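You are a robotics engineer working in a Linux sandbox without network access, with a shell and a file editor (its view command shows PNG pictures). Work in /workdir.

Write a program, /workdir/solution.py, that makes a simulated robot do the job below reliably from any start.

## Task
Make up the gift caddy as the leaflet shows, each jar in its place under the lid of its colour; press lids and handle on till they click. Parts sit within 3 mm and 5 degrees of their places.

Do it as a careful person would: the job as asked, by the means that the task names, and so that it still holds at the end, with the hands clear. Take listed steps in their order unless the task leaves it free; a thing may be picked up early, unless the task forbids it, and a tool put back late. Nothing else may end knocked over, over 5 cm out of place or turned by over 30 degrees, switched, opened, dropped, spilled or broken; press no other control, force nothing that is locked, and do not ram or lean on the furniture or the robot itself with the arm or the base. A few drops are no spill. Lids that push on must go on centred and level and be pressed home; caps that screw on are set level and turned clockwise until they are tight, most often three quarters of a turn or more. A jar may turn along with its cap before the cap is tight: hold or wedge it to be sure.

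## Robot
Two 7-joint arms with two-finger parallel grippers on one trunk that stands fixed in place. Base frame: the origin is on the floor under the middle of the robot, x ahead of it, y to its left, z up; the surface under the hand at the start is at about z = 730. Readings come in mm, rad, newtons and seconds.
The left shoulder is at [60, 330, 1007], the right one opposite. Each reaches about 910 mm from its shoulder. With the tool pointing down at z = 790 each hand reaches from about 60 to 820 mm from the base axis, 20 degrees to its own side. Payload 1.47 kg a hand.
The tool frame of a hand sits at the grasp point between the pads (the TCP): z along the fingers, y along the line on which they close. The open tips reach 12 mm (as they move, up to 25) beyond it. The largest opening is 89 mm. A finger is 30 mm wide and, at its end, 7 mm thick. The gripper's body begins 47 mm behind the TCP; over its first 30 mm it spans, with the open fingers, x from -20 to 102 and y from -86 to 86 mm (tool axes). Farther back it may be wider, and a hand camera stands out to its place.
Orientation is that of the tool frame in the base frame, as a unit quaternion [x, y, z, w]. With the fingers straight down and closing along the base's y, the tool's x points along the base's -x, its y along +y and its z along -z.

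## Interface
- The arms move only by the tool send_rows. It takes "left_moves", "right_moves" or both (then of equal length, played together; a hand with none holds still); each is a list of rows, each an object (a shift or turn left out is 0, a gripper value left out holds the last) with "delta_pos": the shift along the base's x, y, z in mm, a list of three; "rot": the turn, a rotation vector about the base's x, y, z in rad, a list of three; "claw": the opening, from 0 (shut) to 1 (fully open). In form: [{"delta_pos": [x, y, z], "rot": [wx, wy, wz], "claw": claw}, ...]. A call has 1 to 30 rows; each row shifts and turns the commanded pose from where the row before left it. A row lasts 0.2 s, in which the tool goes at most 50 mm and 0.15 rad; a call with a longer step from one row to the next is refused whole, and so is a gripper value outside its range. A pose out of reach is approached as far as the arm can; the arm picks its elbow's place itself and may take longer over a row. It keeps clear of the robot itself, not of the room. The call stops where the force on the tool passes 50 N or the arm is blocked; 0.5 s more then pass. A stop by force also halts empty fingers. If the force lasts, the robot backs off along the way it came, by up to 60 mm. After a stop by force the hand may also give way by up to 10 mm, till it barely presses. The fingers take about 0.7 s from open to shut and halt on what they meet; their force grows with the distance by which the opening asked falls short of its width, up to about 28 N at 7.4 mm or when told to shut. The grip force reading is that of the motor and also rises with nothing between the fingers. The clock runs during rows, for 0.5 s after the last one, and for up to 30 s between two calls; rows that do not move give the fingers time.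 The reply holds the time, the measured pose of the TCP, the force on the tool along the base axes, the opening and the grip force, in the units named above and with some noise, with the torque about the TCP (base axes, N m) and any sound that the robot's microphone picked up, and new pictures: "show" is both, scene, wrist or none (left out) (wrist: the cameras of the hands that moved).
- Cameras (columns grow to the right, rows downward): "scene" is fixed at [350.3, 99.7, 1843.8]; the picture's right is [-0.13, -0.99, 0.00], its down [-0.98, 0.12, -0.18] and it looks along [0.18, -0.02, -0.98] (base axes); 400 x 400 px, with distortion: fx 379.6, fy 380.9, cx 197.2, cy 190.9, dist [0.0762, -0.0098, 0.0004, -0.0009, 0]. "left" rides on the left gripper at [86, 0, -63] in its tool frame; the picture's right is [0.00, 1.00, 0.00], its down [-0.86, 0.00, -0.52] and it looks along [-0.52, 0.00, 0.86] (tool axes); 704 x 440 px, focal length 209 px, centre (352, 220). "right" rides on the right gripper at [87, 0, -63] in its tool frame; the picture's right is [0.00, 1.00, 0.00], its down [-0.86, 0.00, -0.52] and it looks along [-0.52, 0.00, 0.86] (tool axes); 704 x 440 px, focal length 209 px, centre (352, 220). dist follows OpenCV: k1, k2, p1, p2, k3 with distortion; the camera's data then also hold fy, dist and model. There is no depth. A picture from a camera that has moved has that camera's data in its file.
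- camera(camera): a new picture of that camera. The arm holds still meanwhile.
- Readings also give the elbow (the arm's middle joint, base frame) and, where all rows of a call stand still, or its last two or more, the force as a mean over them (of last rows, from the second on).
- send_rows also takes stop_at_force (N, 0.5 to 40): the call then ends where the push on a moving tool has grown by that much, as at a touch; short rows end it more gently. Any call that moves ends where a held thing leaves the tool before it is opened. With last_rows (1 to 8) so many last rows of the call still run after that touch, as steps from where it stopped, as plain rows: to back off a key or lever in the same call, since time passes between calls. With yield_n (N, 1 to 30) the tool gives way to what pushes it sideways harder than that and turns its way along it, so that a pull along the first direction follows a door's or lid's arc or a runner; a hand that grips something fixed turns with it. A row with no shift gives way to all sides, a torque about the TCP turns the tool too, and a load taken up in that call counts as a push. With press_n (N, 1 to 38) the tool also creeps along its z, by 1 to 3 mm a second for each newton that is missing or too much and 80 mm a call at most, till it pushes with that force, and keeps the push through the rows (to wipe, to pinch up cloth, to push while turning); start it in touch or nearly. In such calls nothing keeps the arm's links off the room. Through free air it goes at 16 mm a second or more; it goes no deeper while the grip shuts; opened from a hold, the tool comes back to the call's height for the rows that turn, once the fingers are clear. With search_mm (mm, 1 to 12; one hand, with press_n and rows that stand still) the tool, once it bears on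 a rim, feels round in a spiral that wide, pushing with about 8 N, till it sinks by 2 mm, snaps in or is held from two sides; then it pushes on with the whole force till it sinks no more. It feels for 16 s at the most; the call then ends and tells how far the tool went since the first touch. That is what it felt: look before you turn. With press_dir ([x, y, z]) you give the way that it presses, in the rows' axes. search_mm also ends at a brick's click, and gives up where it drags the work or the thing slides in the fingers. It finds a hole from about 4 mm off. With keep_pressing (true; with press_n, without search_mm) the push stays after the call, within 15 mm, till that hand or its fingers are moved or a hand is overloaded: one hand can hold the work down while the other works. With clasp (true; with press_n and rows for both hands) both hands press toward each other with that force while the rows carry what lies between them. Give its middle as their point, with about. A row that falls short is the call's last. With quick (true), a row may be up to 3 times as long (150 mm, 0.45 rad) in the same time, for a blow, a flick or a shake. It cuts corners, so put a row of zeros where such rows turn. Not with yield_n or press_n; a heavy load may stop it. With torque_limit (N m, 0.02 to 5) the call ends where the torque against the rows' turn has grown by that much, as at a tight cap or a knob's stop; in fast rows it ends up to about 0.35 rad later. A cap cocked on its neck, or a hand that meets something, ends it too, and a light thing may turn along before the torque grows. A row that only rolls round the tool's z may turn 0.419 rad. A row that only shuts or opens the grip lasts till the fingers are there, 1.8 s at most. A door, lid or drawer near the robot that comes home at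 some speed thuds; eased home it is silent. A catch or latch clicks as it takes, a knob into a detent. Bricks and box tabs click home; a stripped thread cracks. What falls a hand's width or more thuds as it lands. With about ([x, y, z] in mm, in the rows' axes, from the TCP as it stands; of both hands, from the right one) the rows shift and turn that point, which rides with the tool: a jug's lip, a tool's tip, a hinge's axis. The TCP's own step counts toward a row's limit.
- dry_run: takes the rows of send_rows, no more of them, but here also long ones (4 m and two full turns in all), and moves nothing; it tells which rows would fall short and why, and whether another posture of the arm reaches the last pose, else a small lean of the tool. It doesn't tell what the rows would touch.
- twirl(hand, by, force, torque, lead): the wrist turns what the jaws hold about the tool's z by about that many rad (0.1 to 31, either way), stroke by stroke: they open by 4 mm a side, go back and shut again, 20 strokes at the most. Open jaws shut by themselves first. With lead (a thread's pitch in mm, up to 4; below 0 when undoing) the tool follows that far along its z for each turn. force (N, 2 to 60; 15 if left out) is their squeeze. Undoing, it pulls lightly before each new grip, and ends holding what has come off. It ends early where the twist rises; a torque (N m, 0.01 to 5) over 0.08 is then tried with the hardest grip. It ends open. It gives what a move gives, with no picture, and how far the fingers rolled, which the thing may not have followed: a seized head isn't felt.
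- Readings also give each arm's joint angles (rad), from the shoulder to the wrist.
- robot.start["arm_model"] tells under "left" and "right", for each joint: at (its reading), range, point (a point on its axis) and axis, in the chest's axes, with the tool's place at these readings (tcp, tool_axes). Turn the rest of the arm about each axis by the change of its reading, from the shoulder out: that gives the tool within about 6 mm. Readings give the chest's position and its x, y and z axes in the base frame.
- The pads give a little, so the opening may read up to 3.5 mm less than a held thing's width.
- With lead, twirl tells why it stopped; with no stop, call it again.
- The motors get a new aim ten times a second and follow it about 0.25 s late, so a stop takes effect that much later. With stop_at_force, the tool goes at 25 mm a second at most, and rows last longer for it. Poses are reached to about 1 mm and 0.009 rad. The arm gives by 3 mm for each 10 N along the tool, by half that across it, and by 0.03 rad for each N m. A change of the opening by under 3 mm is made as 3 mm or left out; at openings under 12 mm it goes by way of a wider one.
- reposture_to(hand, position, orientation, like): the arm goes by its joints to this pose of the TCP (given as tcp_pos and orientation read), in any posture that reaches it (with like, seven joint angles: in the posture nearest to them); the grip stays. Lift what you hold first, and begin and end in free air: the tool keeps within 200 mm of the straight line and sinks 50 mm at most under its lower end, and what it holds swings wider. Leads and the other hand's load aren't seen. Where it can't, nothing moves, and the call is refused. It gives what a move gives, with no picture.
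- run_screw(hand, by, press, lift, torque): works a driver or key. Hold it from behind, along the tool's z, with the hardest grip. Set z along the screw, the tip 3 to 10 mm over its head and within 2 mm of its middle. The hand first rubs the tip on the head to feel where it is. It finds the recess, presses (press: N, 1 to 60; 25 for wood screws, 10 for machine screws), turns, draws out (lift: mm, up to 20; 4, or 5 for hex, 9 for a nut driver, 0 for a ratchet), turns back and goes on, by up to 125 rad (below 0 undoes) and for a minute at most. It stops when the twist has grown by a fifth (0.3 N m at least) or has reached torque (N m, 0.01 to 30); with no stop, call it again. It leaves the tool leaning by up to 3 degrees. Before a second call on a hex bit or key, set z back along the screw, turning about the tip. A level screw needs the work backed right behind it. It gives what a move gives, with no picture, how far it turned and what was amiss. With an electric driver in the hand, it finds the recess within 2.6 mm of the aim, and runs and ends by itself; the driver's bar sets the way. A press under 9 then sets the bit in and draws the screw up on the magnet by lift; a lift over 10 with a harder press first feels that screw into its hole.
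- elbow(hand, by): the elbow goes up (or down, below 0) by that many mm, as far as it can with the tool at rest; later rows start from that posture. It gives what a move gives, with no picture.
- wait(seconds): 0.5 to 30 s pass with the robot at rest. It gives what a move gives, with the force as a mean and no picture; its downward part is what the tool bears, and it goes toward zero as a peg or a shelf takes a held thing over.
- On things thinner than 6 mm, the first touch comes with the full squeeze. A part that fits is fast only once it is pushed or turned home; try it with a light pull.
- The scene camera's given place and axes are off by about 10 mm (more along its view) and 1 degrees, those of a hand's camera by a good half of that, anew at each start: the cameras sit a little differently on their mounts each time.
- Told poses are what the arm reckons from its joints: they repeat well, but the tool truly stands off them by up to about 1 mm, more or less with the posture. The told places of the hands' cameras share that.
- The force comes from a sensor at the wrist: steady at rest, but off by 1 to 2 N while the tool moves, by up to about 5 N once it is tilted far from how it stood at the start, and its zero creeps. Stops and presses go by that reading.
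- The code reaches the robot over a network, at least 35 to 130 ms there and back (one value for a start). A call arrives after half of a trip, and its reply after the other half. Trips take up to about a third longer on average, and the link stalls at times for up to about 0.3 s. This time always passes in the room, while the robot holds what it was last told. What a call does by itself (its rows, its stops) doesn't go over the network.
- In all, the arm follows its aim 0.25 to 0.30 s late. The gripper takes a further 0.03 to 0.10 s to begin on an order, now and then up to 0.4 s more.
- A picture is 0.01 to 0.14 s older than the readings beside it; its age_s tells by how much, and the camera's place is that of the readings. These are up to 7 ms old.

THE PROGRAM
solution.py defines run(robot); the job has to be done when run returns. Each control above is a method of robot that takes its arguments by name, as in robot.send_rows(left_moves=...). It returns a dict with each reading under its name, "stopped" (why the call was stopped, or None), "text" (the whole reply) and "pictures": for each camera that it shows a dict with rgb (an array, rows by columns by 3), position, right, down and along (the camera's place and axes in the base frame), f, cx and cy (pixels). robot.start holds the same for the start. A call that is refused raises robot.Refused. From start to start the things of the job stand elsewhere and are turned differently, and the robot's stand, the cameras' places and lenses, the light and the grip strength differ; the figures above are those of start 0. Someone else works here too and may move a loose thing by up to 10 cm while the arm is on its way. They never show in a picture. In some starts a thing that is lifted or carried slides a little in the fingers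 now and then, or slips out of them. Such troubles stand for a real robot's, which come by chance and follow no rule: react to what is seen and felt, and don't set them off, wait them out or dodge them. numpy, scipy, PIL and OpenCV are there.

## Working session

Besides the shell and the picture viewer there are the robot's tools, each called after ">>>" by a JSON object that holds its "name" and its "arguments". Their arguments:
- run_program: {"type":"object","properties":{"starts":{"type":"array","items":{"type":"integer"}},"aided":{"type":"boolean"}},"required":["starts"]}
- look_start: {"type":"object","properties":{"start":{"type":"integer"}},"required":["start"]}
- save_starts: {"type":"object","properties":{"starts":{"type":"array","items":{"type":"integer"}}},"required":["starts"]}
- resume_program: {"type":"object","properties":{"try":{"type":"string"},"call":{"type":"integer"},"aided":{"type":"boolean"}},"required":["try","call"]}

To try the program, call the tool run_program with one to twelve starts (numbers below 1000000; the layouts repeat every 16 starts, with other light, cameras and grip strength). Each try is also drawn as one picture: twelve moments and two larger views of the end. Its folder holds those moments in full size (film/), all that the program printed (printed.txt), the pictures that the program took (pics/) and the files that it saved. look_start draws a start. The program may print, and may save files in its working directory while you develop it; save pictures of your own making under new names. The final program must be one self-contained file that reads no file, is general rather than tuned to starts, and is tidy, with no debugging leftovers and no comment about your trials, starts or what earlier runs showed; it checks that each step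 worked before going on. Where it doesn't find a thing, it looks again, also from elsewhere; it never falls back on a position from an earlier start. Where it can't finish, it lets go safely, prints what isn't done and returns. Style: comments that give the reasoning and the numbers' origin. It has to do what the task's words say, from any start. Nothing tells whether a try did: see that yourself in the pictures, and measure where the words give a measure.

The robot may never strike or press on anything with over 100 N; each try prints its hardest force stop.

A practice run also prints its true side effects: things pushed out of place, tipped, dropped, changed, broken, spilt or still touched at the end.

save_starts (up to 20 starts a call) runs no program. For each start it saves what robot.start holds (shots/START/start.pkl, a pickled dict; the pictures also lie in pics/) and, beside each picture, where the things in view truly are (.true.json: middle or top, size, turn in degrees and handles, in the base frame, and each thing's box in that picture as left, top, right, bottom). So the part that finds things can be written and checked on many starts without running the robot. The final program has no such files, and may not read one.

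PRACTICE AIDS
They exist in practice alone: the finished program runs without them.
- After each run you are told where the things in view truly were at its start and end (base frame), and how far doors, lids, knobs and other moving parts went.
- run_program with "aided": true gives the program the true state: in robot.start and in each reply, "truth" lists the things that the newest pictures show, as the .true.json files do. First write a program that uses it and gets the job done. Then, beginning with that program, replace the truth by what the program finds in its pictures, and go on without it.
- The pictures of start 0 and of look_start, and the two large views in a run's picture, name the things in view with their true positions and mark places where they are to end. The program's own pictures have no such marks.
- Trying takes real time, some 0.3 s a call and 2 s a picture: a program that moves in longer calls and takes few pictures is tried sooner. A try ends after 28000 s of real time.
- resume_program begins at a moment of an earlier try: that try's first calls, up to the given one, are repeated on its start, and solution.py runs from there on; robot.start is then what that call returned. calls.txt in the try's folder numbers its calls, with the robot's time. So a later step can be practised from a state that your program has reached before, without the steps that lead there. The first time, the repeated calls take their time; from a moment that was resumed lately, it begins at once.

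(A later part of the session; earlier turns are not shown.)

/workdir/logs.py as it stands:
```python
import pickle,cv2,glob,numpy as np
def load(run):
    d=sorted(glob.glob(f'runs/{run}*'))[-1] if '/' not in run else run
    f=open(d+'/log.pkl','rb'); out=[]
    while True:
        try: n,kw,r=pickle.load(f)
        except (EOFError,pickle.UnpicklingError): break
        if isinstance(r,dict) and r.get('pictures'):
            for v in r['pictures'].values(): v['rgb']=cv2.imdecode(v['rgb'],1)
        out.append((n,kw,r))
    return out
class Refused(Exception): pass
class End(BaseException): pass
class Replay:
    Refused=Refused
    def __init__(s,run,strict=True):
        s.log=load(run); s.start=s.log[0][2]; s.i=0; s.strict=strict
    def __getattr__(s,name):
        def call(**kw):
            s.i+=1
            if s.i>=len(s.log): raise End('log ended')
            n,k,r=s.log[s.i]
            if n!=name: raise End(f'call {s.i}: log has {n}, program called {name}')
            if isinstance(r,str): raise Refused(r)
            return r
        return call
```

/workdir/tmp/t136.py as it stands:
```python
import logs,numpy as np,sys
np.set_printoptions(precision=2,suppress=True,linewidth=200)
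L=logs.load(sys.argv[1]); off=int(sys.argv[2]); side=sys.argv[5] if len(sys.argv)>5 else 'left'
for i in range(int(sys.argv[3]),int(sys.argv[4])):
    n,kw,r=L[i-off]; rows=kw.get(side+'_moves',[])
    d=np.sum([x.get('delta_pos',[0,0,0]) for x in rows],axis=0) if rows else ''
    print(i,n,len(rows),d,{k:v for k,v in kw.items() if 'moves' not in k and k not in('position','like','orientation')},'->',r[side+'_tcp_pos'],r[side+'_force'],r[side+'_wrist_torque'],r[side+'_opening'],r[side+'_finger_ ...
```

```bash
cd /workdir && cat src/35_kit* src/70_arm*; grep -n "card" runs/061_start155/dbg.txt | head -80
```

```text
# ---------------------------------------------------------------- the kit
# Each thing's frame has its origin in the middle of its underside, z up. Flat parts and the handle
# run along their x. The caddy's x points away from its card pocket. Sizes are measured on the parts.

TABLE = 730.0
STAND_FLOOR = 4.0       # dividers, card and handle wait in stands, this far above the table


def plate(length, thick, height, notches=(), from_top=True):
    """A flat part on edge; each notch is 5 mm wide and reaches half way through its height."""
    a, b = length / 2, thick / 2
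    ends = [-a] + [x + side * 2.5 for x in notches for side in (-1, 1)] + [a]
    cut, whole = (height, 0) if from_top else (0, height)
    edges = [line((x, -b, z), (x, b, z), spacing=1) for x in (-a, a) for z in (0, height)]
    for y in (-b, b):
        edges += [line((-a, y, cut), (-a, y, whole), (a, y, whole), (a, y, cut))]
        edges += [line((x0, y, cut), (x1, y, cut)) for x0, x1 in zip(ends[::2], ends[1::2])]
        edges += [line((x, y, cut), (x, y, height / 2)) for x in ends[1:-1]]
    return Shape([box((-a, a), (-b, b), (0, height))], edges)


def block(x, y, z):
    """A box with all its edges."""
    posts = [line((i, j, z[0]), (i, j, z[1])) for i in x for j in y]
    return Shape([box(x, y, z)], posts + [rectangle(x, y, level) for level in z])


LONG_DIVIDER = plate(210, 4, 40, (-36, 36))
SHORT_DIVIDER = plate(138, 4, 40, (0,), from_top=False)
RACK_POSTS = 12.0
RACK = Shape([box((-65, 65), (-55, 55), (-STAND_FLOOR, 0))]
             + [box((s * 40, s * 62), (-52, 52), (0, RACK_POSTS)) for s in (1, -1)],
             [rectangle((-65, 65), (-55, 55), -2)])
RACK_SLOTS = (LONG_DIVIDER, pose((0, 40, 0))), (SHORT_DIVIDER, pose()), (SHORT_DIVIDER, pose((0, -40, 0)))
CARD = plate(70, 3, 68)                         # printed on its -y face
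CARD_STAND = block((-30, 30), (-12, 12), (-STAND_FLOOR, 14.5))

FLOOR, RIM = 6.0, 46.0                          # heights of the caddy's floor and of its walls
SOCKET_Y, SOCKET_TOP = 123.0, 40.0
POCKET_FLOOR, POCKET_TOP = 4.0, 20.0
CADDY = Shape(
    [box((-76, 76), (-112, 112), (0, FLOOR))]
    + [box((s * 70, s * 76), (-112, 112), (0, RIM)) for s in (1, -1)]
    + [box((-76, 76), (s * 106, s * 112), (0, RIM)) for s in (1, -1)]
    + [box((-11, 11), (s * 112, s * 134), (0, SOCKET_TOP)) for s in (1, -1)]
    + [box((-84, -81), (-40, 40), (0, POCKET_TOP))],
    [rectangle((-76, 76), (-112, 112), RIM), rectangle((-70, 70), (-106, 106), RIM),
     rectangle((-76, 76), (-112, 112), 0, spacing=6)]
    + [line((x, y, 0), (x, y, RIM)) for x in (-76, 76) for y in (-112, 112)]
    + [line((-11, s * 112, SOCKET_TOP), (-11, s * 134, SOCKET_TOP), (11, s * 134, SOCKET_TOP),
            (11, s * 112, SOCKET_TOP)) for s in (1, -1)]
    + [circle(5.8, SOCKET_TOP, y=s * SOCKET_Y) for s in (1, -1)])

JAR_RADIUS, JAR_HEIGHT = 27.2, 70.0
BAND = (31.0, 56.5)                             # the coloured label round the clear jar
LYING_JAR = Shape([cylinder(JAR_RADIUS, 0, 58), cylinder(24.3, 58, JAR_HEIGHT)],
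                  [circle(JAR_RADIUS, z) for z in BAND] + [rod(JAR_RADIUS, (0, 0, BAND[0]), (0, 0, BAND[1]))],
                  [cylinder(JAR_RADIUS, BAND[0], BAND[1] - 0.5)])
# Its clear rim and foot show only from above.
JAR, UPTURNED_JAR = (Shape(LYING_JAR.solids, [LYING_JAR.edges, circle(radius, z, spacing=2)], LYING_JAR.opaque)
                     for radius, z in ((24.3, JAR_HEIGHT), (27, 0)))
CRACKERS = cylinder(16, 57, 58).coat(4, [2])    # where its filling is seen from above, either way up

# A lid is 58 by 14 mm; its edges are rounded, so its outline lies a little inside that.
LID_HEIGHT = 14.0
LID = Shape([cylinder(28.2, 0, 13)], [circle(28.8, 12.8, spacing=2), circle(28.3, 0)])

BAR = 135.5                                     # height of the handle's grip


def bow(bend=34.5, wire=4.8):
    """The handle's two bent rods, each from a foot up and over to the grip."""
    arc = [(SOCKET_Y - bend + bend * np.cos(a), 0, BAR - bend + bend * np.sin(a)) for a in np.linspace(0, np.pi / 2, 5)]
    half = np.array([(SOCKET_Y, 0, 0), *arc, (43, 0, BAR)])
    sides = half, half * (-1, 1, 1)
    solids = [tube(wire, a, b) for side in sides for a, b in zip(side, side[1:])]
    edges = [rod(wire, *side) for side in sides] + [circle(wire, 0, x=side[0, 0], spacing=1.5) for side in sides]
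    return Shape(solids, edges)


HANDLE = bow() + block((-43, 43), (-7.7, 7.7), (BAR - 7.7, BAR + 7.7))
HANDLE_STAND = Shape(
    [box((-140, 140), (-15, 15), (-STAND_FLOOR, 0))] + [tube(12, (x, 0, 0), (x, 0, 35.5)) for x in (-123, 123)],
    [rectangle((-140, 140), (-15, 15), -2)] + [circle(11.8, 35.5, x=x) for x in (-123, 123)])

# The leaflet's board stands in its frame's x-z plane and leans back with it.
LEAFLET = Shape([box((-213, 213), (-3, 8), (0, 480))], [line((-210, 0, 300), (-210, 0, 4), (210, 0, 4), (210, 0, 300))])
BEHIND_LEAFLET = box((-195, 195), (7, 100), (0, 480))     # less the few mm by which its pose may be off


# ---------------------------------------------------------------- one arm

class Trouble(Exception):
    """A step did not work out."""


class Impasse(Trouble):
    """A step can't be done, so that trying it again is of no use."""


class Arm:
    """Moves one arm and keeps its latest readings. Every move starts from the measured pose, so
    what a stop or a sagging load did to the commanded pose never adds up."""

    FARTHEST, NEAREST = 637.0, 215.0     # shoulder to wrist, with some bend left in the elbow

    def __init__(self, robot, side):
        self.robot, self.side, self.sign = robot, side, 1 if side == "left" else -1
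        self.linkage = Linkage(robot.start, side)
        self.rest = pose((350, self.sign * 320, 980), tool_axes(0, 10))
        self.rest_joints = next(self.linkage.postures(self.rest))
        self.load, self.white, self.partner = None, None, None
        self.clicked, self.hindered, self.mishaps = False, False, 0     # since it has last gripped something
        self.note(robot.start)
        self.idle_force = self.force
        told = robot.start["pictures"][side]
        axes = Rotation.from_matrix(np.c_[told["right"], told["down"], told["along"]]).as_matrix()
        self.mount = inverse(self.pose) @ pose(told["position"], axes)

    def read(self, reply):
        self.note(reply)
        self.partner.note(reply)

    def note(self, reply):
        own = {key[len(self.side) + 1:]: value for key, value in reply.items() if key.startswith(self.side + "_")}
        self.pose = pose(own["tcp_pos"], Rotation.from_quat(own["orientation"]).as_matrix())
        self.force, self.joints = np.array(own["force"]), np.array(own["joint angles"])
        self.opening, self.stopped = own["opening"], reply["stopped"]
        self.clicked |= "snap" in (reply.get("heard") or "")

    def send(self, rows, **options):
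        for first in range(0, len(rows), 30):
            reply = self.robot.send_rows(**{self.side + "_moves": rows[first:first + 30]}, **options)
            self.read(reply)
            if self.stopped:
                break
        return reply

    def move(self, *goals, step=35.0, guard=None):
        """Goes straight from pose to pose, `step` mm a row; with a guard (N) only until it feels
        that much. Tells whether it went the whole way."""
        if all(steps_between(self.pose, goal, 2.5) == 1 for goal in goals) and not guard:
            return True
        rows = []
        for A, B in zip((self.pose, *goals), goals):
            count = steps_between(A, B, step)
            rows += [dict(delta_pos=list((B - A)[:3, 3] / count), rot=list(turn_between(A, B) / count))] * count
        self.send(rows, **({"stop_at_force": guard} if guard else {}))
        return not self.stopped

    def swing(self, goal, joints):
        """Goes by the joints, which also puts the elbow in its place. Tells whether it got there."""
        try:
            self.read(self.robot.reposture_to(hand=self.side, position=list(goal[:3, 3]), like=list(joints),
                                              orientation=list(Rotation.from_matrix(goal[:3, :3]).as_quat())))
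        except self.robot.Refused:
            return False
        return not self.stopped

    def leave_wall(self):
        """Sets the upper arm upright, with the hand 0.4 rad toward the middle. On that way the elbow's
        lean only shrinks, whereas a direct swing to the rest may take it farther out first. An elbow
        that hangs inward comes up where it is, or the hand would sink, and then leans to the front."""
        hangs, roll = self.joints[1] > 0.2, self.joints[6] / 2
        for turn, lean, bend in [(1.3 * self.joints[0], 0, 1.9), (0, 0.3, 1.6)] if hangs else [(0, 0, 1.9)]:
            joints = np.array([turn, lean, 0.4 - turn, bend, 0, np.pi - bend - lean, roll])
            self.swing(self.linkage.forward(joints)[0], joints)

    def grip(self, opening):
        if abs(opening - self.opening) > 1.5:
            self.send([dict(claw=min(1.0, opening / WIDE_OPEN))])

    def press(self, most, deepest):
        """Pushes straight down until it hears a click (True), or feels `most` N or has sunk by
        `deepest` mm (False), and eases off again.

        The arm gives about 1 mm for each newton, mostly at its shoulder. So the push is made as a
        turn about the shoulder, and what still pulls sideways is taken out from step to step;
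        otherwise the hand would drag the work along."""
        anchor, lever = self.pose, self.pose[:3, 3] - self.linkage.shoulder
        turn = 3.5 * np.cross(UP, lever) / (lever[:2] @ lever[:2])
        total = np.r_[-(self.force - self.idle_force)[2] * UP, 0, 0, 0]
        while not self.clicked and total[2] > -2 * most - deepest:
            push, off = self.force - self.idle_force, (anchor - self.pose)[:3, 3]
            if push[2] > most or off[2] > deepest:
                break
            shift = np.cross(turn, lever) + (0.7 * off + 0.12 * push) * (1, 1, 0)
            self.send([dict(delta_pos=list(shift), rot=list(turn))])
            total += np.r_[shift, turn]
            dbg("   press", self.force - self.idle_force, (self.pose - anchor)[:3, 3], self.clicked)
            if self.stopped:
                return self.clicked     # a stop eases off by itself
        # The hand stays as deep as it has sunk, or it would lift the work.
        total[2] += max(0, (anchor - self.pose)[2, 3] - 1)
        self.send([dict(delta_pos=list(-total[:3] / 4), rot=list(-total[3:] / 4))] * 4)
        return self.clicked

    def wipe(self, shift):
        """Goes along at 20 mm a second, pressing down with 5 N."""
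        count = int(np.linalg.norm(shift) / 4)
        rows = [dict(delta_pos=[0, 0, 0])] * 4 + [dict(delta_pos=list(shift / count))] * count
        self.send(rows, press_n=5, press_dir=[0, 0, -1], yield_n=15)

    def picture(self):
        # A picture is up to 0.14 s older than its readings, so the hand first comes to rest.
        reply = self.send([dict(delta_pos=[0, 0, 0])] * 2, show="wrist")
        self.idle_force = self.force
        return reply["pictures"][self.side]

    def view(self, picture, tool, hidden_by=()):
        own = [solid.placed(tool) for solid in fingers(self.opening) + HAND_BODY[:1]]
        return View(picture, tool @ self.mount, own + list(hidden_by), self.white)

    def reaches(self, T, spare=0):
        return self.NEAREST + spare < self.linkage.stretch(T) < self.FARTHEST - spare

    def is_resting(self):
        return np.linalg.norm((self.pose - self.rest)[:3, 3]) < 15

    def bearing(self, place):
        """The direction (degrees) from the shoulder to a place."""
        out = place - self.linkage.shoulder
        return np.degrees(np.arctan2(out[1], out[0]))

    def bends(self, joints):
        """The arm's course from shoulder to hand as rows of point and radius, as the cameras see
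        it. The housings of elbow and wrist stand out along their axes, to the arm's own side."""
        T, points, axes = self.linkage.forward(joints)
        elbow, wrist, out = points[3], points[5], self.sign * axes
        forearm = out[4] * np.sign(out[4] @ (wrist - elbow))
        return np.array([(*points[1], 62), (*elbow, 60), (*(elbow + 78 * out[3]), 66),
                         (*(wrist - 275 * forearm + 65 * out[3]), 48), (*(wrist - 250 * forearm), 48),
                         (*(wrist - 165 * forearm), 42), (*(wrist + 62 * out[5]), 42), (*wrist, 44),
                         (*carry(T, -self.linkage.wrist_back * UP), 44), (*carry(T, -170 * UP), 44)])

    def links(self, joints):
        """The arm as a string of balls, no more than 35 mm apart."""
        bends = self.bends(joints)
        return np.vstack([np.linspace(a, b, int(np.linalg.norm(b - a) / 35) + 2) for a, b in zip(bends, bends[1:])])

    def hand(self, T=None):
        T = self.pose if T is None else T
        return [solid.placed(T) for solid in fingers(self.opening) + HAND_BODY + [HAND_CAMERA]]

    def solids(self, at_rest=False):
        T, joints = (self.rest, self.rest_joints) if at_rest else (self.pose, self.joints)
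        bends = self.bends(joints)
        return self.hand(T) + [tube(a[3] + 10, a[:3], b[:3]) for a, b in zip(bends, bends[1:])]

    def skin(self, slide=0):
        """The hand with what it holds, in the tool frame; the load also as if it had slid down."""
        held = [carry(inverse(self.pose) @ raised(self.load.pose, -by), self.load.kind.shape.skin)
                for by in {0, slide} if self.load]
        return np.vstack([hand_skin(round(self.opening))] + held)
4: 33    67 card [ 809.6  377.4  734. ] 89.5 0.7
220:349   673 card: left cost 25.6 tilt 13 x 28 yaw -91 -> -98 [-0.   0.9  0.   1.1  0.   0.9 -1.6]
221:353   681   fit card: 0.65 [ 0.7 -1.9  0. ] [ 0.   0.   0.1]
223:357   687 TROUBLE the fingers missed the card
224:357   687 card: left cost 25.6 tilt 13 x 28 yaw -90 -> -98 [-0.   0.9  0.   1.1  0.   0.9 -1.6]
225:359   689   fit card: 0.44 [-5.3 -2.8  0. ] [ 0.   0.   0.5]
228:364   698 TROUBLE the card sticks in its stand
229:364   698 card: left cost 23.0 tilt 19 x 28 yaw -90 -> -98 [-0.   0.8  0.   1.4  0.   0.7 -1.6]
230:367   702   fit card: 0.40 [ 2.7 -2.8  0. ] [-0.  -0.   0.6]
231:367   702 TROUBLE the card has been moved
232:367   702 find again card
233:374   716   candidate card [ 804.7  375.8  734. ] [ 0.  0.  1.] 0.65
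235:374   716   merits card [0.43, 0.65]
236:374   716 found card 0 [ 805.  376.  734.]
237:374   716 card: left cost 25.1 tilt 13 x 28 yaw -90 -> -98 [-0.   0.9  0.   1.1  0.   0.9 -1.6]
238:377   724   fit card: 0.47 [-0.  -3.8  0. ] [ 0.   0.   0.4]
241:382   732 TROUBLE the card sticks in its stand
242:382   732 card: left cost 23.3 tilt 18 x 28 yaw -90 -> -98 [-0.   0.8  0.   1.3  0.   0.7 -1.6]
243:385   736   fit card: 0.52 [-0.   6.3  0. ] [ 0.  -0.   0.2]
246:390   743 TROUBLE the card sticks in its stand
247:390   743 card: left cost 23.4 tilt 18 x 28 yaw -90 -> -98 [-0.   0.8  0.   1.3  0.   0.7 -1.6]
248:393   746   fit card: 0.45 [ 0.8 -3.2  0. ] [ 0.   0.   0.2]
250:397   752 TROUBLE the fingers missed the card
251:397   752 card: left cost 23.5 tilt 18 x 28 yaw -90 -> -98 [-0.   0.8  0.   1.3  0.   0.7 -1.6]
252:400   756   fit card: 0.46 [ 0.1 -0.9  0. ] [-0.  -0.   0.6]
254:404   761 TROUBLE the fingers missed the card
255:404   761 find again card
256:411   776   candidate card [ 804.8  375.6  734. ] [ 0.  0.  1.] 0.65
258:411   776   merits card [0.65]
259:411   776 found card 0 [ 805.  376.  734.]
260:411   776 card: left cost 25.1 tilt 13 x 28 yaw -90 -> -98 [-0.   0.9  0.   1.1  0.   0.9 -1.6]
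261:414   784   fit card: 0.47 [-0.1 -3.9  0. ] [ 0.   0.   0.3]
264:419   792 TROUBLE the card sticks in its stand
265:419   792 card: left cost 23.1 tilt 19 x 28 yaw -90 -> -98 [-0.   0.8  0.   1.4  0.   0.7 -1.6]
266:422   795   fit card: 0.43 [ 0.3  7.   0. ] [ 0.   0.  -0.2]
268:426   801 TROUBLE the fingers missed the card
269:426   801 card: left cost 23.1 tilt 19 x 28 yaw -90 -> -98 [-0.   0.8  0.   1.4  0.   0.7 -1.6]
270:428   803   fit card: 0.46 [ 0.2  0.1  0. ] [-0.  -0.   0.3]
272:432   809 TROUBLE the fingers missed the card
292:<run_path>.Trouble: the fingers missed the card
```

```bash
cd /workdir && sed -n 218,295p runs/061_start155/dbg.txt; export PYTHONPATH=.:$PYTHONPATH && python tmp/t136.py 061_start155 0 375 432; cat src/65_things*
```

```text
349   673   fit orange lid: 0.66 [ 0.6 -0.3  0. ] [ 0.  0.  0.]
349   673   miss [ 0.5  0.9 -0. ] True
349   673 card: left cost 25.6 tilt 13 x 28 yaw -91 -> -98 [-0.   0.9  0.   1.1  0.   0.9 -1.6]
353   681   fit card: 0.65 [ 0.7 -1.9  0. ] [ 0.   0.   0.1]
355   685   no grip 4.6 None [ 0.7 -0.3  0.5]
357   687 TROUBLE the fingers missed the card
357   687 card: left cost 25.6 tilt 13 x 28 yaw -90 -> -98 [-0.   0.9  0.   1.1  0.   0.9 -1.6]
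359   689   fit card: 0.44 [-5.3 -2.8  0. ] [ 0.   0.   0.5]
361   693   gripped 3.0 [ 0.3 -0.   0.9] [-2.4  0.8  2.5]
362   695   stuck [ 4.4  1.3 -0.8]
364   698 TROUBLE the card sticks in its stand
364   698 card: left cost 23.0 tilt 19 x 28 yaw -90 -> -98 [-0.   0.8  0.   1.4  0.   0.7 -1.6]
367   702   fit card: 0.40 [ 2.7 -2.8  0. ] [-0.  -0.   0.6]
367   702 TROUBLE the card has been moved
367   702 find again card
374   716   candidate card [ 804.7  375.8  734. ] [ 0.  0.  1.] 0.65
374   716   low, high 0.22 0.43
374   716   merits card [0.43, 0.65]
374   716 found card 0 [ 805.  376.  734.]
374   716 card: left cost 25.1 tilt 13 x 28 yaw -90 -> -98 [-0.   0.9  0.   1.1  0.   0.9 -1.6]
377   724   fit card: 0.47 [-0.  -3.8  0. ] [ 0.   0.   0.4]
379   728   gripped 3.4 [-0.2  0.  -0.3] [ 3.2 -0.1  0.3]
380   730   stuck [ 3.3  0.3  0. ]
382   732 TROUBLE the card sticks in its stand
382   732 card: left cost 23.3 tilt 18 x 28 yaw -90 -> -98 [-0.   0.8  0.   1.3  0.   0.7 -1.6]
385   736   fit card: 0.52 [-0.   6.3  0. ] [ 0.  -0.   0.2]
387   740   gripped 4.2 [ 0.4 -0.   0.3] [-2.2  0.5  0.9]
388   741   stuck [ 1.9 -0.2  0.4]
390   743 TROUBLE the card sticks in its stand
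390   743 card: left cost 23.4 tilt 18 x 28 yaw -90 -> -98 [-0.   0.8  0.   1.3  0.   0.7 -1.6]
393   746   fit card: 0.45 [ 0.8 -3.2  0. ] [ 0.   0.   0.2]
395   750   no grip 4.6 None [ 0.7  0.4  0.4]
397   752 TROUBLE the fingers missed the card
397   752 card: left cost 23.5 tilt 18 x 28 yaw -90 -> -98 [-0.   0.8  0.   1.3  0.   0.7 -1.6]
400   756   fit card: 0.46 [ 0.1 -0.9  0. ] [-0.  -0.   0.6]
402   759   no grip 4.6 None [ 1.  -0.1  0.6]
404   761 TROUBLE the fingers missed the card
404   761 find again card
411   776   candidate card [ 804.8  375.6  734. ] [ 0.  0.  1.] 0.65
411   776   low, high 0.37 0.39
411   776   merits card [0.65]
411   776 found card 0 [ 805.  376.  734.]
411   776 card: left cost 25.1 tilt 13 x 28 yaw -90 -> -98 [-0.   0.9  0.   1.1  0.   0.9 -1.6]
414   784   fit card: 0.47 [-0.1 -3.9  0. ] [ 0.   0.   0.3]
416   788   gripped 3.4 [ 0.6  0.  -0. ] [ 1.4  0.3  0.1]
417   789   stuck [ 3.3  0.2 -0.1]
419   792 TROUBLE the card sticks in its stand
419   792 card: left cost 23.1 tilt 19 x 28 yaw -90 -> -98 [-0.   0.8  0.   1.4  0.   0.7 -1.6]
422   795   fit card: 0.43 [ 0.3  7.   0. ] [ 0.   0.  -0.2]
424   799   no grip 4.6 None [-0.  -0.6 -0.6]
426   801 TROUBLE the fingers missed the card
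426   801 card: left cost 23.1 tilt 19 x 28 yaw -90 -> -98 [-0.   0.8  0.   1.4  0.   0.7 -1.6]
428   803   fit card: 0.46 [ 0.2  0.1  0. ] [-0.  -0.   0.3]
430   807   no grip 4.6 None [ 0.4  0.1 -0.3]
432   809 TROUBLE the fingers missed the card
432   809 STOPPED Traceback (most recent call last):
  File "solution.py", line 2481, in run
    self.persist(self.install, part)
    ~~~~~~~~~~~~^^^^^^^^^^^^^^^^^^^^
  File "solution.py", line 2562, in _saving
    return _persist(job, step, *how)
  File "solution.py", line 2450, in persist
    return step(*how)
  File "solution.py", line 2425, in install
    self.fetch(part)
    ~~~~~~~~~~^^^^^^
  File "solution.py", line 2056, in fetch
    self.take_by(thing, functools.partial(self.to_place, thing), failure)
    ~~~~~~~~~~~~^^^^^^^^^^^^^^^^^^^^^^^^^^^^^^^^^^^^^^^^^^^^^^^^^^^^^^^^^
  File "solution.py", line 2004, in take_by
    self.take(thing, choice)
    ~~~~~~~~~^^^^^^^^^^^^^^^
  File "solution.py", line 2101, in take
    raise Trouble(f"the fingers missed the {thing.name}")
<run_path>.Trouble: the fingers missed the card

433   812 cpu 84
375 send_rows 1 [0 0 0] {} -> [697.7, 223.3, 901.5] [-1.8, -2.0, -1.2] [0.3, -0.25, -0.03] 23.6 0.1  None
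376 reposture_to 0  {'hand': 'left'} -> [790.1, 348.1, 860.2] [-0.4, -0.1, -0.3] [0.01, -0.06, 0.0] 23.6 0.2  None
377 send_rows 2 [0 0 0] {'show': 'wrist'} -> [790.1, 347.9, 860.2] [-0.3, -0.2, -0.3] [0.02, -0.04, 0.0] 23.6 0.0  None
378 send_rows 10 [ 10.46  -3.87 -44.  ] {'stop_at_force': 4} -> [800.2, 344.0, 816.2] [-0.5, -0.1, 0.1] [0.0, -0.05, -0.01] 23.6 0.0  None
379 send_rows 1 [0 0 0] {} -> [801.1, 343.8, 816.0] [2.9, -0.3, 0.0] [0.08, 0.07, -0.11] 3.4 25.3  None
380 send_rows 3 [-3.33 -0.02 14.63] {'stop_at_force': 20} -> [801.1, 344.1, 816.5] [3.0, 0.1, -0.3] [-0.04, 0.09, -0.07] 3.4 25.0 stopped in row 3 (left hand): the force on the tool changed by as much as was asked; the commanded pose now li None
381 send_rows 1 [0 0 0] {} -> [800.6, 343.8, 817.1] [-0.7, -0.2, -0.4] [0.02, -0.11, 0.0] 12.9 0.1  None
382 send_rows 3 [-10.12  -0.13  43.85] {} -> [789.6, 343.8, 860.3] [-0.3, -0.4, 0.1] [0.05, -0.03, 0.01] 12.9 0.1  None
383 send_rows 1 [0 0 0] {} -> [789.7, 343.8, 860.3] [0.1, -0.4, -0.3] [0.04, 0.02, 0.01] 23.9 0.0  None
384 reposture_to 0  {'hand': 'left'} -> [785.2, 344.9, 858.9] [-0.3, 0.1, 0.0] [0.0, -0.05, -0.01] 23.9 0.1  None
385 send_rows 2 [0 0 0] {'show': 'wrist'} -> [784.7, 344.0, 859.0] [-0.5, -0.2, -0.5] [0.03, -0.09, 0.01] 23.9 0.2  None
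386 send_rows 10 [ 14.4    6.55 -42.75] {'stop_at_force': 4} -> [799.2, 351.0, 816.7] [-0.6, -0.5, -0.2] [0.06, -0.09, 0.03] 23.9 0.0  None
387 send_rows 1 [0 0 0] {} -> [798.8, 350.9, 816.5] [-2.7, 0.3, 0.4] [0.03, 0.09, -0.01] 4.2 25.1  None
388 send_rows 3 [-4.71 -0.01 14.24] {'stop_at_force': 20} -> [798.8, 351.0, 816.7] [1.4, -0.4, -0.1] [0.07, 0.02, 0.02] 4.2 25.0 stopped in row 3 (left hand): the force on the tool changed by as much as was asked; the commanded pose now li None
389 send_rows 1 [0 0 0] {} -> [799.1, 350.4, 818.0] [-0.9, -0.4, -0.3] [0.05, -0.15, 0.03] 12.9 0.0  None
390 send_rows 3 [-14.51  -0.06  42.6 ] {} -> [784.8, 350.3, 860.7] [-0.8, -0.3, -0.3] [0.03, -0.14, 0.0] 12.9 0.0  None
391 send_rows 1 [0 0 0] {} -> [784.6, 350.5, 860.2] [-1.1, -0.5, -0.4] [0.07, -0.18, 0.02] 23.9 0.0  None
392 reposture_to 0  {'hand': 'left'} -> [784.4, 350.6, 859.0] [-0.7, -0.4, -0.2] [0.06, -0.12, 0.01] 23.9 0.0  None
393 send_rows 2 [0 0 0] {'show': 'wrist'} -> [784.4, 350.7, 859.2] [-0.9, -0.6, -0.1] [0.08, -0.14, 0.02] 23.9 0.1  None
394 send_rows 10 [ 15.45  -3.34 -42.81] {'stop_at_force': 4} -> [800.0, 347.4, 815.5] [-0.6, -0.5, 0.1] [0.06, -0.08, 0.02] 23.9 0.1  None
395 send_rows 1 [0 0 0] {} -> [799.2, 347.0, 816.0] [-3.2, -0.5, 0.4] [0.06, 0.08, -0.05] 4.6 26.2  None
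396 send_rows 1 [0 0 0] {} -> [800.3, 346.8, 816.0] [-1.0, -0.6, -0.4] [0.08, -0.15, 0.02] 23.9 0.1  None
397 send_rows 2 [-15.9   3.9  43.2] {} -> [784.1, 350.5, 859.0] [-0.6, -0.3, -0.4] [0.04, -0.11, 0.01] 23.9 0.2  None
398 reposture_to 0  {'hand': 'left'} -> [785.8, 347.6, 859.2] [-0.7, -0.5, -0.5] [0.06, -0.11, 0.01] 23.9 0.1  None
399 send_rows 2 [ 0.1  -0.32 -0.03] {} -> [786.1, 346.6, 859.6] [-0.5, -0.5, -0.5] [0.06, -0.09, 0.01] 23.9 0.0  None
400 send_rows 2 [0 0 0] {'show': 'wrist'} -> [786.1, 346.7, 859.6] [-0.7, -0.4, -0.4] [0.05, -0.12, 0.0] 23.9 0.0  None
401 send_rows 10 [ 14.13  -0.5  -43.21] {'stop_at_force': 4} -> [799.7, 346.3, 815.7] [-0.7, -0.3, -0.2] [0.05, -0.11, 0.01] 23.9 0.1  None
402 send_rows 1 [0 0 0] {} -> [799.2, 346.3, 815.8] [-2.2, -0.2, 0.4] [0.07, 0.06, -0.13] 4.6 25.8  None
403 send_rows 1 [0 0 0] {} -> [800.2, 345.9, 815.8] [-0.6, -0.3, -0.1] [0.04, -0.09, 0.01] 23.9 0.1  None
404 send_rows 2 [-14.1   0.8  43.8] {} -> [784.4, 346.7, 858.5] [-0.8, -0.4, -0.5] [0.05, -0.12, 0.01] 23.9 0.0  None
405 reposture_to 0  {'hand': 'left'} -> [686.3, 366.4, 957.5] [-0.9, -0.7, -0.4] [0.1, -0.15, 0.02] 23.9 0.1  None
406 send_rows 1 [0 0 0] {} -> [686.2, 366.7, 957.3] [-1.1, -0.6, -0.7] [0.08, -0.19, 0.02] 88.5 0.0  None
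407 send_rows 2 [0 0 0] {'show': 'wrist'} -> [686.3, 366.7, 957.3] [-0.9, -0.8, -0.4] [0.11, -0.16, 0.03] 88.5 0.0  None
408 reposture_to 0  {'hand': 'left'} -> [642.2, 442.8, 902.1] [-1.7, -0.6, -0.8] [0.02, -0.27, 0.09] 88.9 0.0  None
409 send_rows 2 [0 0 0] {'show': 'wrist'} -> [642.4, 442.9, 902.2] [-2.0, -0.6, -1.1] [0.02, -0.32, 0.11] 88.9 0.0  None
410 reposture_to 0  {'hand': 'left'} -> [703.8, 225.3, 901.8] [-1.8, -1.8, -1.1] [0.26, -0.25, -0.05] 88.5 0.0  None
411 send_rows 2 [0 0 0] {'show': 'wrist'} -> [703.7, 225.2, 901.8] [-2.0, -1.9, -1.1] [0.27, -0.27, -0.05] 88.9 0.0  None
412 send_rows 1 [0 0 0] {} -> [703.7, 225.1, 901.8] [-2.1, -1.9, -1.2] [0.29, -0.3, -0.06] 23.6 0.0  None
413 reposture_to 0  {'hand': 'left'} -> [790.4, 347.1, 859.5] [-0.5, -0.6, -0.2] [0.09, -0.08, 0.02] 23.6 0.0  None
414 send_rows 2 [0 0 0] {'show': 'wrist'} -> [790.3, 347.1, 859.7] [-0.6, -0.3, -0.2] [0.04, -0.1, 0.0] 23.6 0.1  None
415 send_rows 10 [ 10.23  -3.43 -43.5 ] {'stop_at_force': 4} -> [799.8, 344.4, 816.9] [-0.9, -0.2, 0.0] [0.03, -0.12, 0.0] 23.6 0.1  None
416 send_rows 1 [0 0 0] {} -> [800.7, 344.3, 816.2] [0.8, 0.0, -0.1] [0.04, 0.08, -0.06] 3.4 24.7  None
417 send_rows 3 [-3.35 -0.01 14.62] {'stop_at_force': 20} -> [800.6, 344.4, 816.4] [2.7, -0.1, -0.3] [0.01, 0.03, -0.07] 3.4 25.1 stopped in row 3 (left hand): the force on the tool changed by as much as was asked; the commanded pose now li None
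418 send_rows 1 [0 0 0] {} -> [800.5, 344.2, 817.0] [-0.2, -0.2, 0.0] [0.03, -0.03, 0.0] 12.9 0.1  None
419 send_rows 3 [-10.06  -0.04  43.86] {} -> [789.8, 344.1, 860.9] [-0.3, -0.4, 0.1] [0.06, -0.04, 0.01] 12.9 0.0  None
420 send_rows 1 [0 0 0] {} -> [789.9, 344.1, 860.7] [-0.3, -0.4, -0.3] [0.05, -0.05, 0.01] 23.9 0.1  None
421 reposture_to 0  {'hand': 'left'} -> [783.7, 343.4, 858.6] [-0.9, -0.4, -0.3] [0.05, -0.13, 0.01] 23.9 0.0  None
422 send_rows 2 [0 0 0] {'show': 'wrist'} -> [783.9, 343.6, 858.6] [-0.8, -0.3, -0.3] [0.04, -0.12, 0.01] 23.9 0.1  None
423 send_rows 10 [ 14.97   7.25 -42.73] {'stop_at_force': 4} -> [798.8, 350.5, 816.7] [-0.8, -0.5, -0.3] [0.06, -0.13, 0.01] 23.9 0.1  None
424 send_rows 1 [0 0 0] {} -> [798.9, 351.5, 816.5] [-1.2, -0.4, 0.0] [0.08, 0.06, -0.01] 4.6 25.5  None
425 send_rows 1 [0 0 0] {} -> [798.9, 351.6, 816.6] [-0.7, -0.6, 0.1] [0.07, -0.09, 0.02] 23.9 0.1  None
426 send_rows 2 [-15.  -8.  42.] {} -> [783.2, 342.6, 857.7] [-0.7, -0.3, 0.0] [0.03, -0.11, 0.0] 23.9 0.1  None
427 reposture_to 0  {'hand': 'left'} -> [784.2, 350.5, 858.2] [-0.9, -0.6, 0.0] [0.08, -0.13, 0.02] 23.9 0.0  None
428 send_rows 2 [0 0 0] {'show': 'wrist'} -> [784.1, 350.7, 858.2] [-0.7, -0.5, 0.0] [0.08, -0.1, 0.01] 23.9 0.0  None
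429 send_rows 9 [ 15.12   0.11 -42.33] {'stop_at_force': 4} -> [799.4, 350.9, 816.3] [-0.9, -0.8, 0.0] [0.1, -0.12, 0.03] 23.9 0.1  None
430 send_rows 1 [0 0 0] {} -> [798.8, 350.7, 816.2] [-2.4, -0.4, 0.0] [0.06, 0.05, -0.01] 4.6 25.9  None
431 send_rows 1 [0 0 0] {} -> [799.0, 350.7, 816.5] [-0.8, -0.8, -0.3] [0.11, -0.12, 0.04] 23.9 0.1  None


# ---------------------------------------------------------------- kinds of things

# A fit's support from which on a thing counts as seen, and that which will do just where it is expected.
SURE, FAINT = 0.4, 0.25


@dataclasses.dataclass
class Kind:
    shape: Shape
    levels: tuple               # heights of the level edges by which it is searched for
    width: int                  # between the pads
    gaps: tuple = ()            # the opening to come with, and the one to let go with
    grasps: list = ()           # the tool's poses in its frame
    turns: list = (pose(),)     # the turns that leave it the same
    leans: list = (pose(),)     # how it may give way when it is gripped
    half: float = 0.0           # of a flat part: half its length
    paint: np.ndarray = None    # the patches that show its colour
    sure: float = SURE          # the support with which it counts as seen, also a little off its known place
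    near: float = 2.0           # within so many mm of its known place a faint support will do
    sign: object = None         # tells from the views if a pose is right, rather than that pose flipped
    flip: np.ndarray = None
    steepest: float = 42.0      # tilted by more degrees than this, it has fallen over
    fallen: "Kind" = None       # what it is when it has fallen over
    spare: "Kind" = None        # the same thing in another grip, for getting it out of a tight spot
    lies: np.ndarray = None     # of a fallen kind: its axes when it lies flat
    rolls: tuple = (0, 180)     # of a fallen kind: the turns about its own z (degrees) that leave it the same
    righted: list = ()          # of a fallen round kind: the poses on the table to which one grip can turn it
    sink: float = 0.0           # how far the tips press on beyond the grasp, to feel the table

    @property
    def is_round(self):
        return len(self.turns) > 2

    @property
    def rests(self):
        """Some poses in which it can be set on the table as it is."""
        rest = pose() if self.lies is None else self.shape.resting(self.lies)
        return [rest] if self.is_round else [turn @ rest for turn in ANY_WAY[::3]]

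    def when(self, T):
        """The kind that it is in this pose."""
        return self.fallen.when(T) if self.fallen and tilt_of(T) > self.steepest else self

    def as_gripped(self, T):
        """The poses that it may take as the pads close on it. A flat part that leans is straightened,
        and slides up between them by as much as its foot would sink."""
        ways = [T @ lean for lean in self.leans]
        if self.lies is None and not self.is_round and tilt_of(T) > 8:
            axis, pivot = unit(np.cross(T[:3, 2], UP)), carry(T, 0.75 * self.levels[0] * UP)
            straightened = [swung(axis, share * min(tilt_of(T), 36), pivot) @ T for share in (0.5, 1)]
            ways += [way @ pose((T - way)[2, 3] / way[2, 2] * UP) for way in straightened]
        return ways

    def face_up(self, T):
        """Of the poses in which a fallen thing is the same, the one that its grasps are meant for."""
        if self.lies is None:
            return T
        return max((T @ standing(0, 0, 0, roll) for roll in self.rolls), key=lambda T: T[2, :3] @ self.lies[2])

    def right_way(self, T, views):
        if not self.sign:
            return self.face_up(T)
        return max(self.face_up(T), self.face_up(T @ self.flip), key=lambda T: self.sign(T, views))


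ANY_WAY = [standing(0, 0, 0, yaw) for yaw in range(-180, 180, 15)]
ROUND_TILTS = (-16, -8, 0, 8, 15, 22, 30, 38, 46, 53, 60)
BOTH_WAYS = [pose(), standing(0, 0, 0, 180)]


def pinches(offsets, levels, tilts, width, yaws=(0,)):
    return [pinch(x, level, yaw, tilt, width)
            for x, level, tilt, yaw in itertools.product(offsets, levels, tilts, yaws)]


# The fingers lean to reach far. On a jar they stay 2 mm above the caddy's rim, on a lid 2 mm above
# the table. A short divider is taken beside its middle, where the long one will cross it; the card
# near an end, so that the finger behind it finds room between two lids.
JARS = Kind(JAR, (JAR_HEIGHT, *BAND), 54, (78, 64), pinches([0], [RIM - FLOOR + 2], (*ROUND_TILTS, 67), 54),
            ANY_WAY, paint=cylinder(JAR_RADIUS + 0.3, *BAND).coat(4, (0, 1)), near=4)
LIDS = Kind(LID, (12.8,), 58, (80, 68), pinches([0], [2], ROUND_TILTS, 58),
            ANY_WAY, paint=cylinder(28.5, 0, LID_HEIGHT).coat(4), steepest=100,
            sign=hollow_sign, flip=swung(X, 180, LID_HEIGHT / 2 * UP))
LONG, SHORT = (
    Kind(shape, (40,), 4, (28, 20), pinches(offsets, (10, 20), (0, 12, 24, 36, 46), 4), BOTH_WAYS, half=half,
         paint=shape.solids[0].coat(4))
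    for shape, offsets, half in ((LONG_DIVIDER, (0, -58, 58), 105), (SHORT_DIVIDER, (-26, 26), 69)))
CARDS = Kind(CARD, (68,), 3, (24, 13), pinches((-28, 28), [58], (0,), 3, (0, 180)),
             leans=[swung(X, lean, 63 * UP) for lean in (0, -6, -10, -13, 6, 10, 13)], half=35,
             sign=print_sign, flip=BOTH_WAYS[1])
HANDLES = Kind(HANDLE, (BAR,), 16, (50, 40), pinches((0, -25), [BAR - 19], (0, 15, 30, 45, 55, 65, 72), 16),
               BOTH_WAYS, half=123, paint=HANDLE.solids[-1].coat(4))
# The caddy is taken by an end wall, beside the handle's socket.
WALL_PINCHES = [end @ pose(109 * Y) @ grasp for end in BOTH_WAYS
                for grasp in pinches((-34, 34), [18], (-8, -4, 0, 4, 8), 6, (0, 180))]
CADDIES = Kind(CADDY, (RIM,), 6, (30, 26), WALL_PINCHES, half=134, sure=0.5, sign=pocket_sign, flip=BOTH_WAYS[1])


def can_fall(kind, lies, where, grasps, **changes):
    """Tells how a kind is taken when it has fallen over; the grasps count from a height on its own axis."""
    grasps = [pose(where * UP, lies.T) @ grasp for grasp in grasps]
    kind.fallen = dataclasses.replace(kind, **dict(lies=lies, levels=(), turns=[pose()], grasps=grasps) | changes)


def edge_pinches(*offsets):
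    """Grasps across a divider's long edges, beside where the other hand will take it over. They are
    also rolled, for one that lies aslant; toward its top edge only at an end and with the camera
    outward, or the other hand would find no room."""
    return [pose(axes=spin(X, roll)) @ pinch(x, level - 20 * np.sin(np.radians(abs(roll))), yaw, 0, 40)
            for roll, level in itertools.product((0, -14, 14, -28, 28), (-0.8, 0.5))
            for x, yaw in itertools.product(np.r_[offsets, np.negative(offsets)], (0, 180))
            if roll <= 0 or x == max(offsets) * (-1 if yaw else 1)]


# An edge pinch would buckle the card, so the card is taken up only where it still stands or leans.
for divider, offsets in ((LONG, (42, 65, 88)), (SHORT, (20, 36, 52))):
    can_fall(divider, spin(X, 90), 20, edge_pinches(*offsets), width=40, gaps=(53, 53), sink=6,
             flip=swung(X, 180, 20 * UP), sign=functools.partial(notch_sign, divider.shape))
can_fall(HANDLES, spin(X, 90), BAR, pinches((-25, 25), [-5], (0, 15, 30), 16, (0, 180)), gaps=(36, 36))
can_fall(JARS, spin(Y, 90), 38, pinches((0, -12), [-15], (0, -10, -20, -32, -44, 15, 30), 54, (0, 180)),
         shape=LYING_JAR, gaps=(74, 68), rolls=range(360), sign=foot_sign, flip=swung(X, 180, np.mean(BAND) * UP),
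         steepest=138, righted=ANY_WAY)
# What is upside down is first set on its side. A lid's top then faces the robot, from where it can be taken again.
can_fall(JARS.fallen, spin(X, 180), JAR_HEIGHT, pinches([0], [RIM - FLOOR + 2], (0, 30, 46, 58, 67, -25), 54),
         shape=UPTURNED_JAR, gaps=JARS.gaps, turns=ANY_WAY, rolls=[0], sign=None, righted=JARS.fallen.rests)
can_fall(LIDS, spin(X, 180), LID_HEIGHT, pinches([0], [2], (0, 30, 46, 58, -25), 58), turns=ANY_WAY,
         righted=[turn @ LID.resting(spin(Y, -90), 0.8) for turn in ANY_WAY[8:17]])
# A jar that has rolled against something is taken by its ends. The pads reach 17 mm past its axis,
# so that they bear on the rim of its mouth.
JARS.fallen.spare = dataclasses.replace(JARS.fallen, width=70, gaps=(88, 82), grasps=[
    pose(JAR_HEIGHT / 2 * UP, spin(Y, 90).T @ tool_axes(yaw, tilt)) @ pose((17 - tip_length(70)) * UP)
    for yaw in (90, -90) for tilt in (0, 15, 30, 45, 58, -15)])
# A handle whose grip has fallen against something is taken by a rod: beside the grip, or at a leg.
HANDLES.fallen.spare = dataclasses.replace(HANDLES.fallen, width=10, gaps=(28, 28), grasps=[
    pose(BAR * UP, spin(X, 90).T) @ standing(side * x, y, 0, yaw) @ grasp
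    for side in (1, -1) for x, y, yaw in ((66, 0, 0), (SOCKET_Y, 55, 90))
    for grasp in pinches([0], [-3], (0, 25), 10, (0, 180))])


class Thing:
    """A part of the kit. It stands by itself, or rides with a parent: a hand, the caddy, a jar."""

    def __init__(self, name, kind, seat=None, colour=None):
        self.name, self.seat, self.colour = name, seat, colour
        self.kind = self.upright_kind = kind
        self.parent, self.local, self.origin = None, None, None
        self.lost = self.done = False
        self.futile = []        # the directions in which it has been dragged in vain

    @property
    def pose(self):
        return self.parent.pose @ self.local if self.parent else self.local

    def put(self, T, parent=None):
        self.parent, self.local = parent, inverse(parent.pose) @ T if parent else T

    def lay(self, T):
        """It rests by itself in this pose, which also tells its kind."""
        self.kind, self.lost = self.upright_kind.when(T), False
        self.put(self.kind.face_up(T))

    def solids(self):
        return self.kind.shape.at(self.pose)
```

```bash
cd /workdir && ls runs/061_start155/pics | tail -60 | tr '\n' ' '; cat tmp/sheet2.py; cat runs/061_start155/printed.txt | tail -20
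```

```text
300_right.json 300_right.png 304_left.json 304_left.png 308_left.json 308_left.png 322_left.json 322_left.png 326_left.json 326_left.png 330_left.json 330_left.png 342_left.json 342_left.png 349_right.json 349_right.png 353_right.json 353_right.png 366_right.json 366_right.png 373_right.json 373_right.png 378_right.json 378_right.png 382_right.json 382_right.png 394_right.json 394_right.png 398_left.json 398_left.png 404_left.json 404_left.png 412_left.json 412_left.png 416_left.json 416_left.png 418_left.json 418_left.png 420_left.json 420_left.png 423_left.json 423_left.png 431_left.json 431_left.png 440_left.json 440_left.png 447_left.json 447_left.png 454_left.json 454_left.png 456_left.json 456_left.png 458_left.json 458_left.png 462_left.json 462_left.png 470_left.json 470_left.png 476_left.json 476_left.png import sys,cv2,numpy as np,glob,os
d=sys.argv[1]; names=sys.argv[2:]
tiles=[]
for n in names:
    f=glob.glob(f'{d}/pics/{n}_*.png')[0]; im=cv2.imread(f); im=cv2.resize(im,(560,350)); cv2.putText(im,os.path.basename(f),(5,20),0,0.7,(0,255,255),2); tiles.append(im)
while len(tiles)%3: tiles.append(tiles[0]*0)
cv2.imwrite('tmp/sheet.png',np.vstack([np.hstack(tiles[i:i+3]) for i in range(0,len(tiles),3)]))
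Trying again: the green lid slipped out of the fingers.
Trying again: the fingers missed the card.
Trying again: the card sticks in its stand.
Trying again: the card has been moved.
Trying again: the card sticks in its stand.
Trying again: the card sticks in its stand.
Trying again: the fingers missed the card.
Trying again: the fingers missed the card.
Trying again: the card sticks in its stand.
Trying again: the fingers missed the card.
Stopped: the fingers missed the card. Not in place: card, handle.
433 t812 cpu 84
```

```bash
cd /workdir && export PYTHONPATH=.:$PYTHONPATH && python tmp/sheet2.py runs/061_start155 398 404 412 418 423 431; ls runs/061_start155; grep -n "card" runs/061_start155/*.txt | grep -v dbg | head
```

```text
calls.txt
dbg.txt
film
film.png
fits.pkl
log.pkl
pics
printed.txt
solution.py
state_00.pkl
state_01.pkl
state_02.pkl
state_03.pkl
state_04.pkl
state_05.pkl
state_06.pkl
state_07.pkl
state_08.pkl
state_09.pkl
state_10.pkl
state_11.pkl
state_12.pkl
state_13.pkl
state_14.pkl
state_15.pkl
runs/061_start155/printed.txt:2:Trying again: the fingers missed the card.
runs/061_start155/printed.txt:3:Trying again: the card sticks in its stand.
runs/061_start155/printed.txt:4:Trying again: the card has been moved.
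runs/061_start155/printed.txt:5:Trying again: the card sticks in its stand.
runs/061_start155/printed.txt:6:Trying again: the card sticks in its stand.
runs/061_start155/printed.txt:7:Trying again: the fingers missed the card.
runs/061_start155/printed.txt:8:Trying again: the fingers missed the card.
runs/061_start155/printed.txt:9:Trying again: the card sticks in its stand.
runs/061_start155/printed.txt:10:Trying again: the fingers missed the card.
runs/061_start155/printed.txt:11:Stopped: the fingers missed the card. Not in place: card, handle.
```

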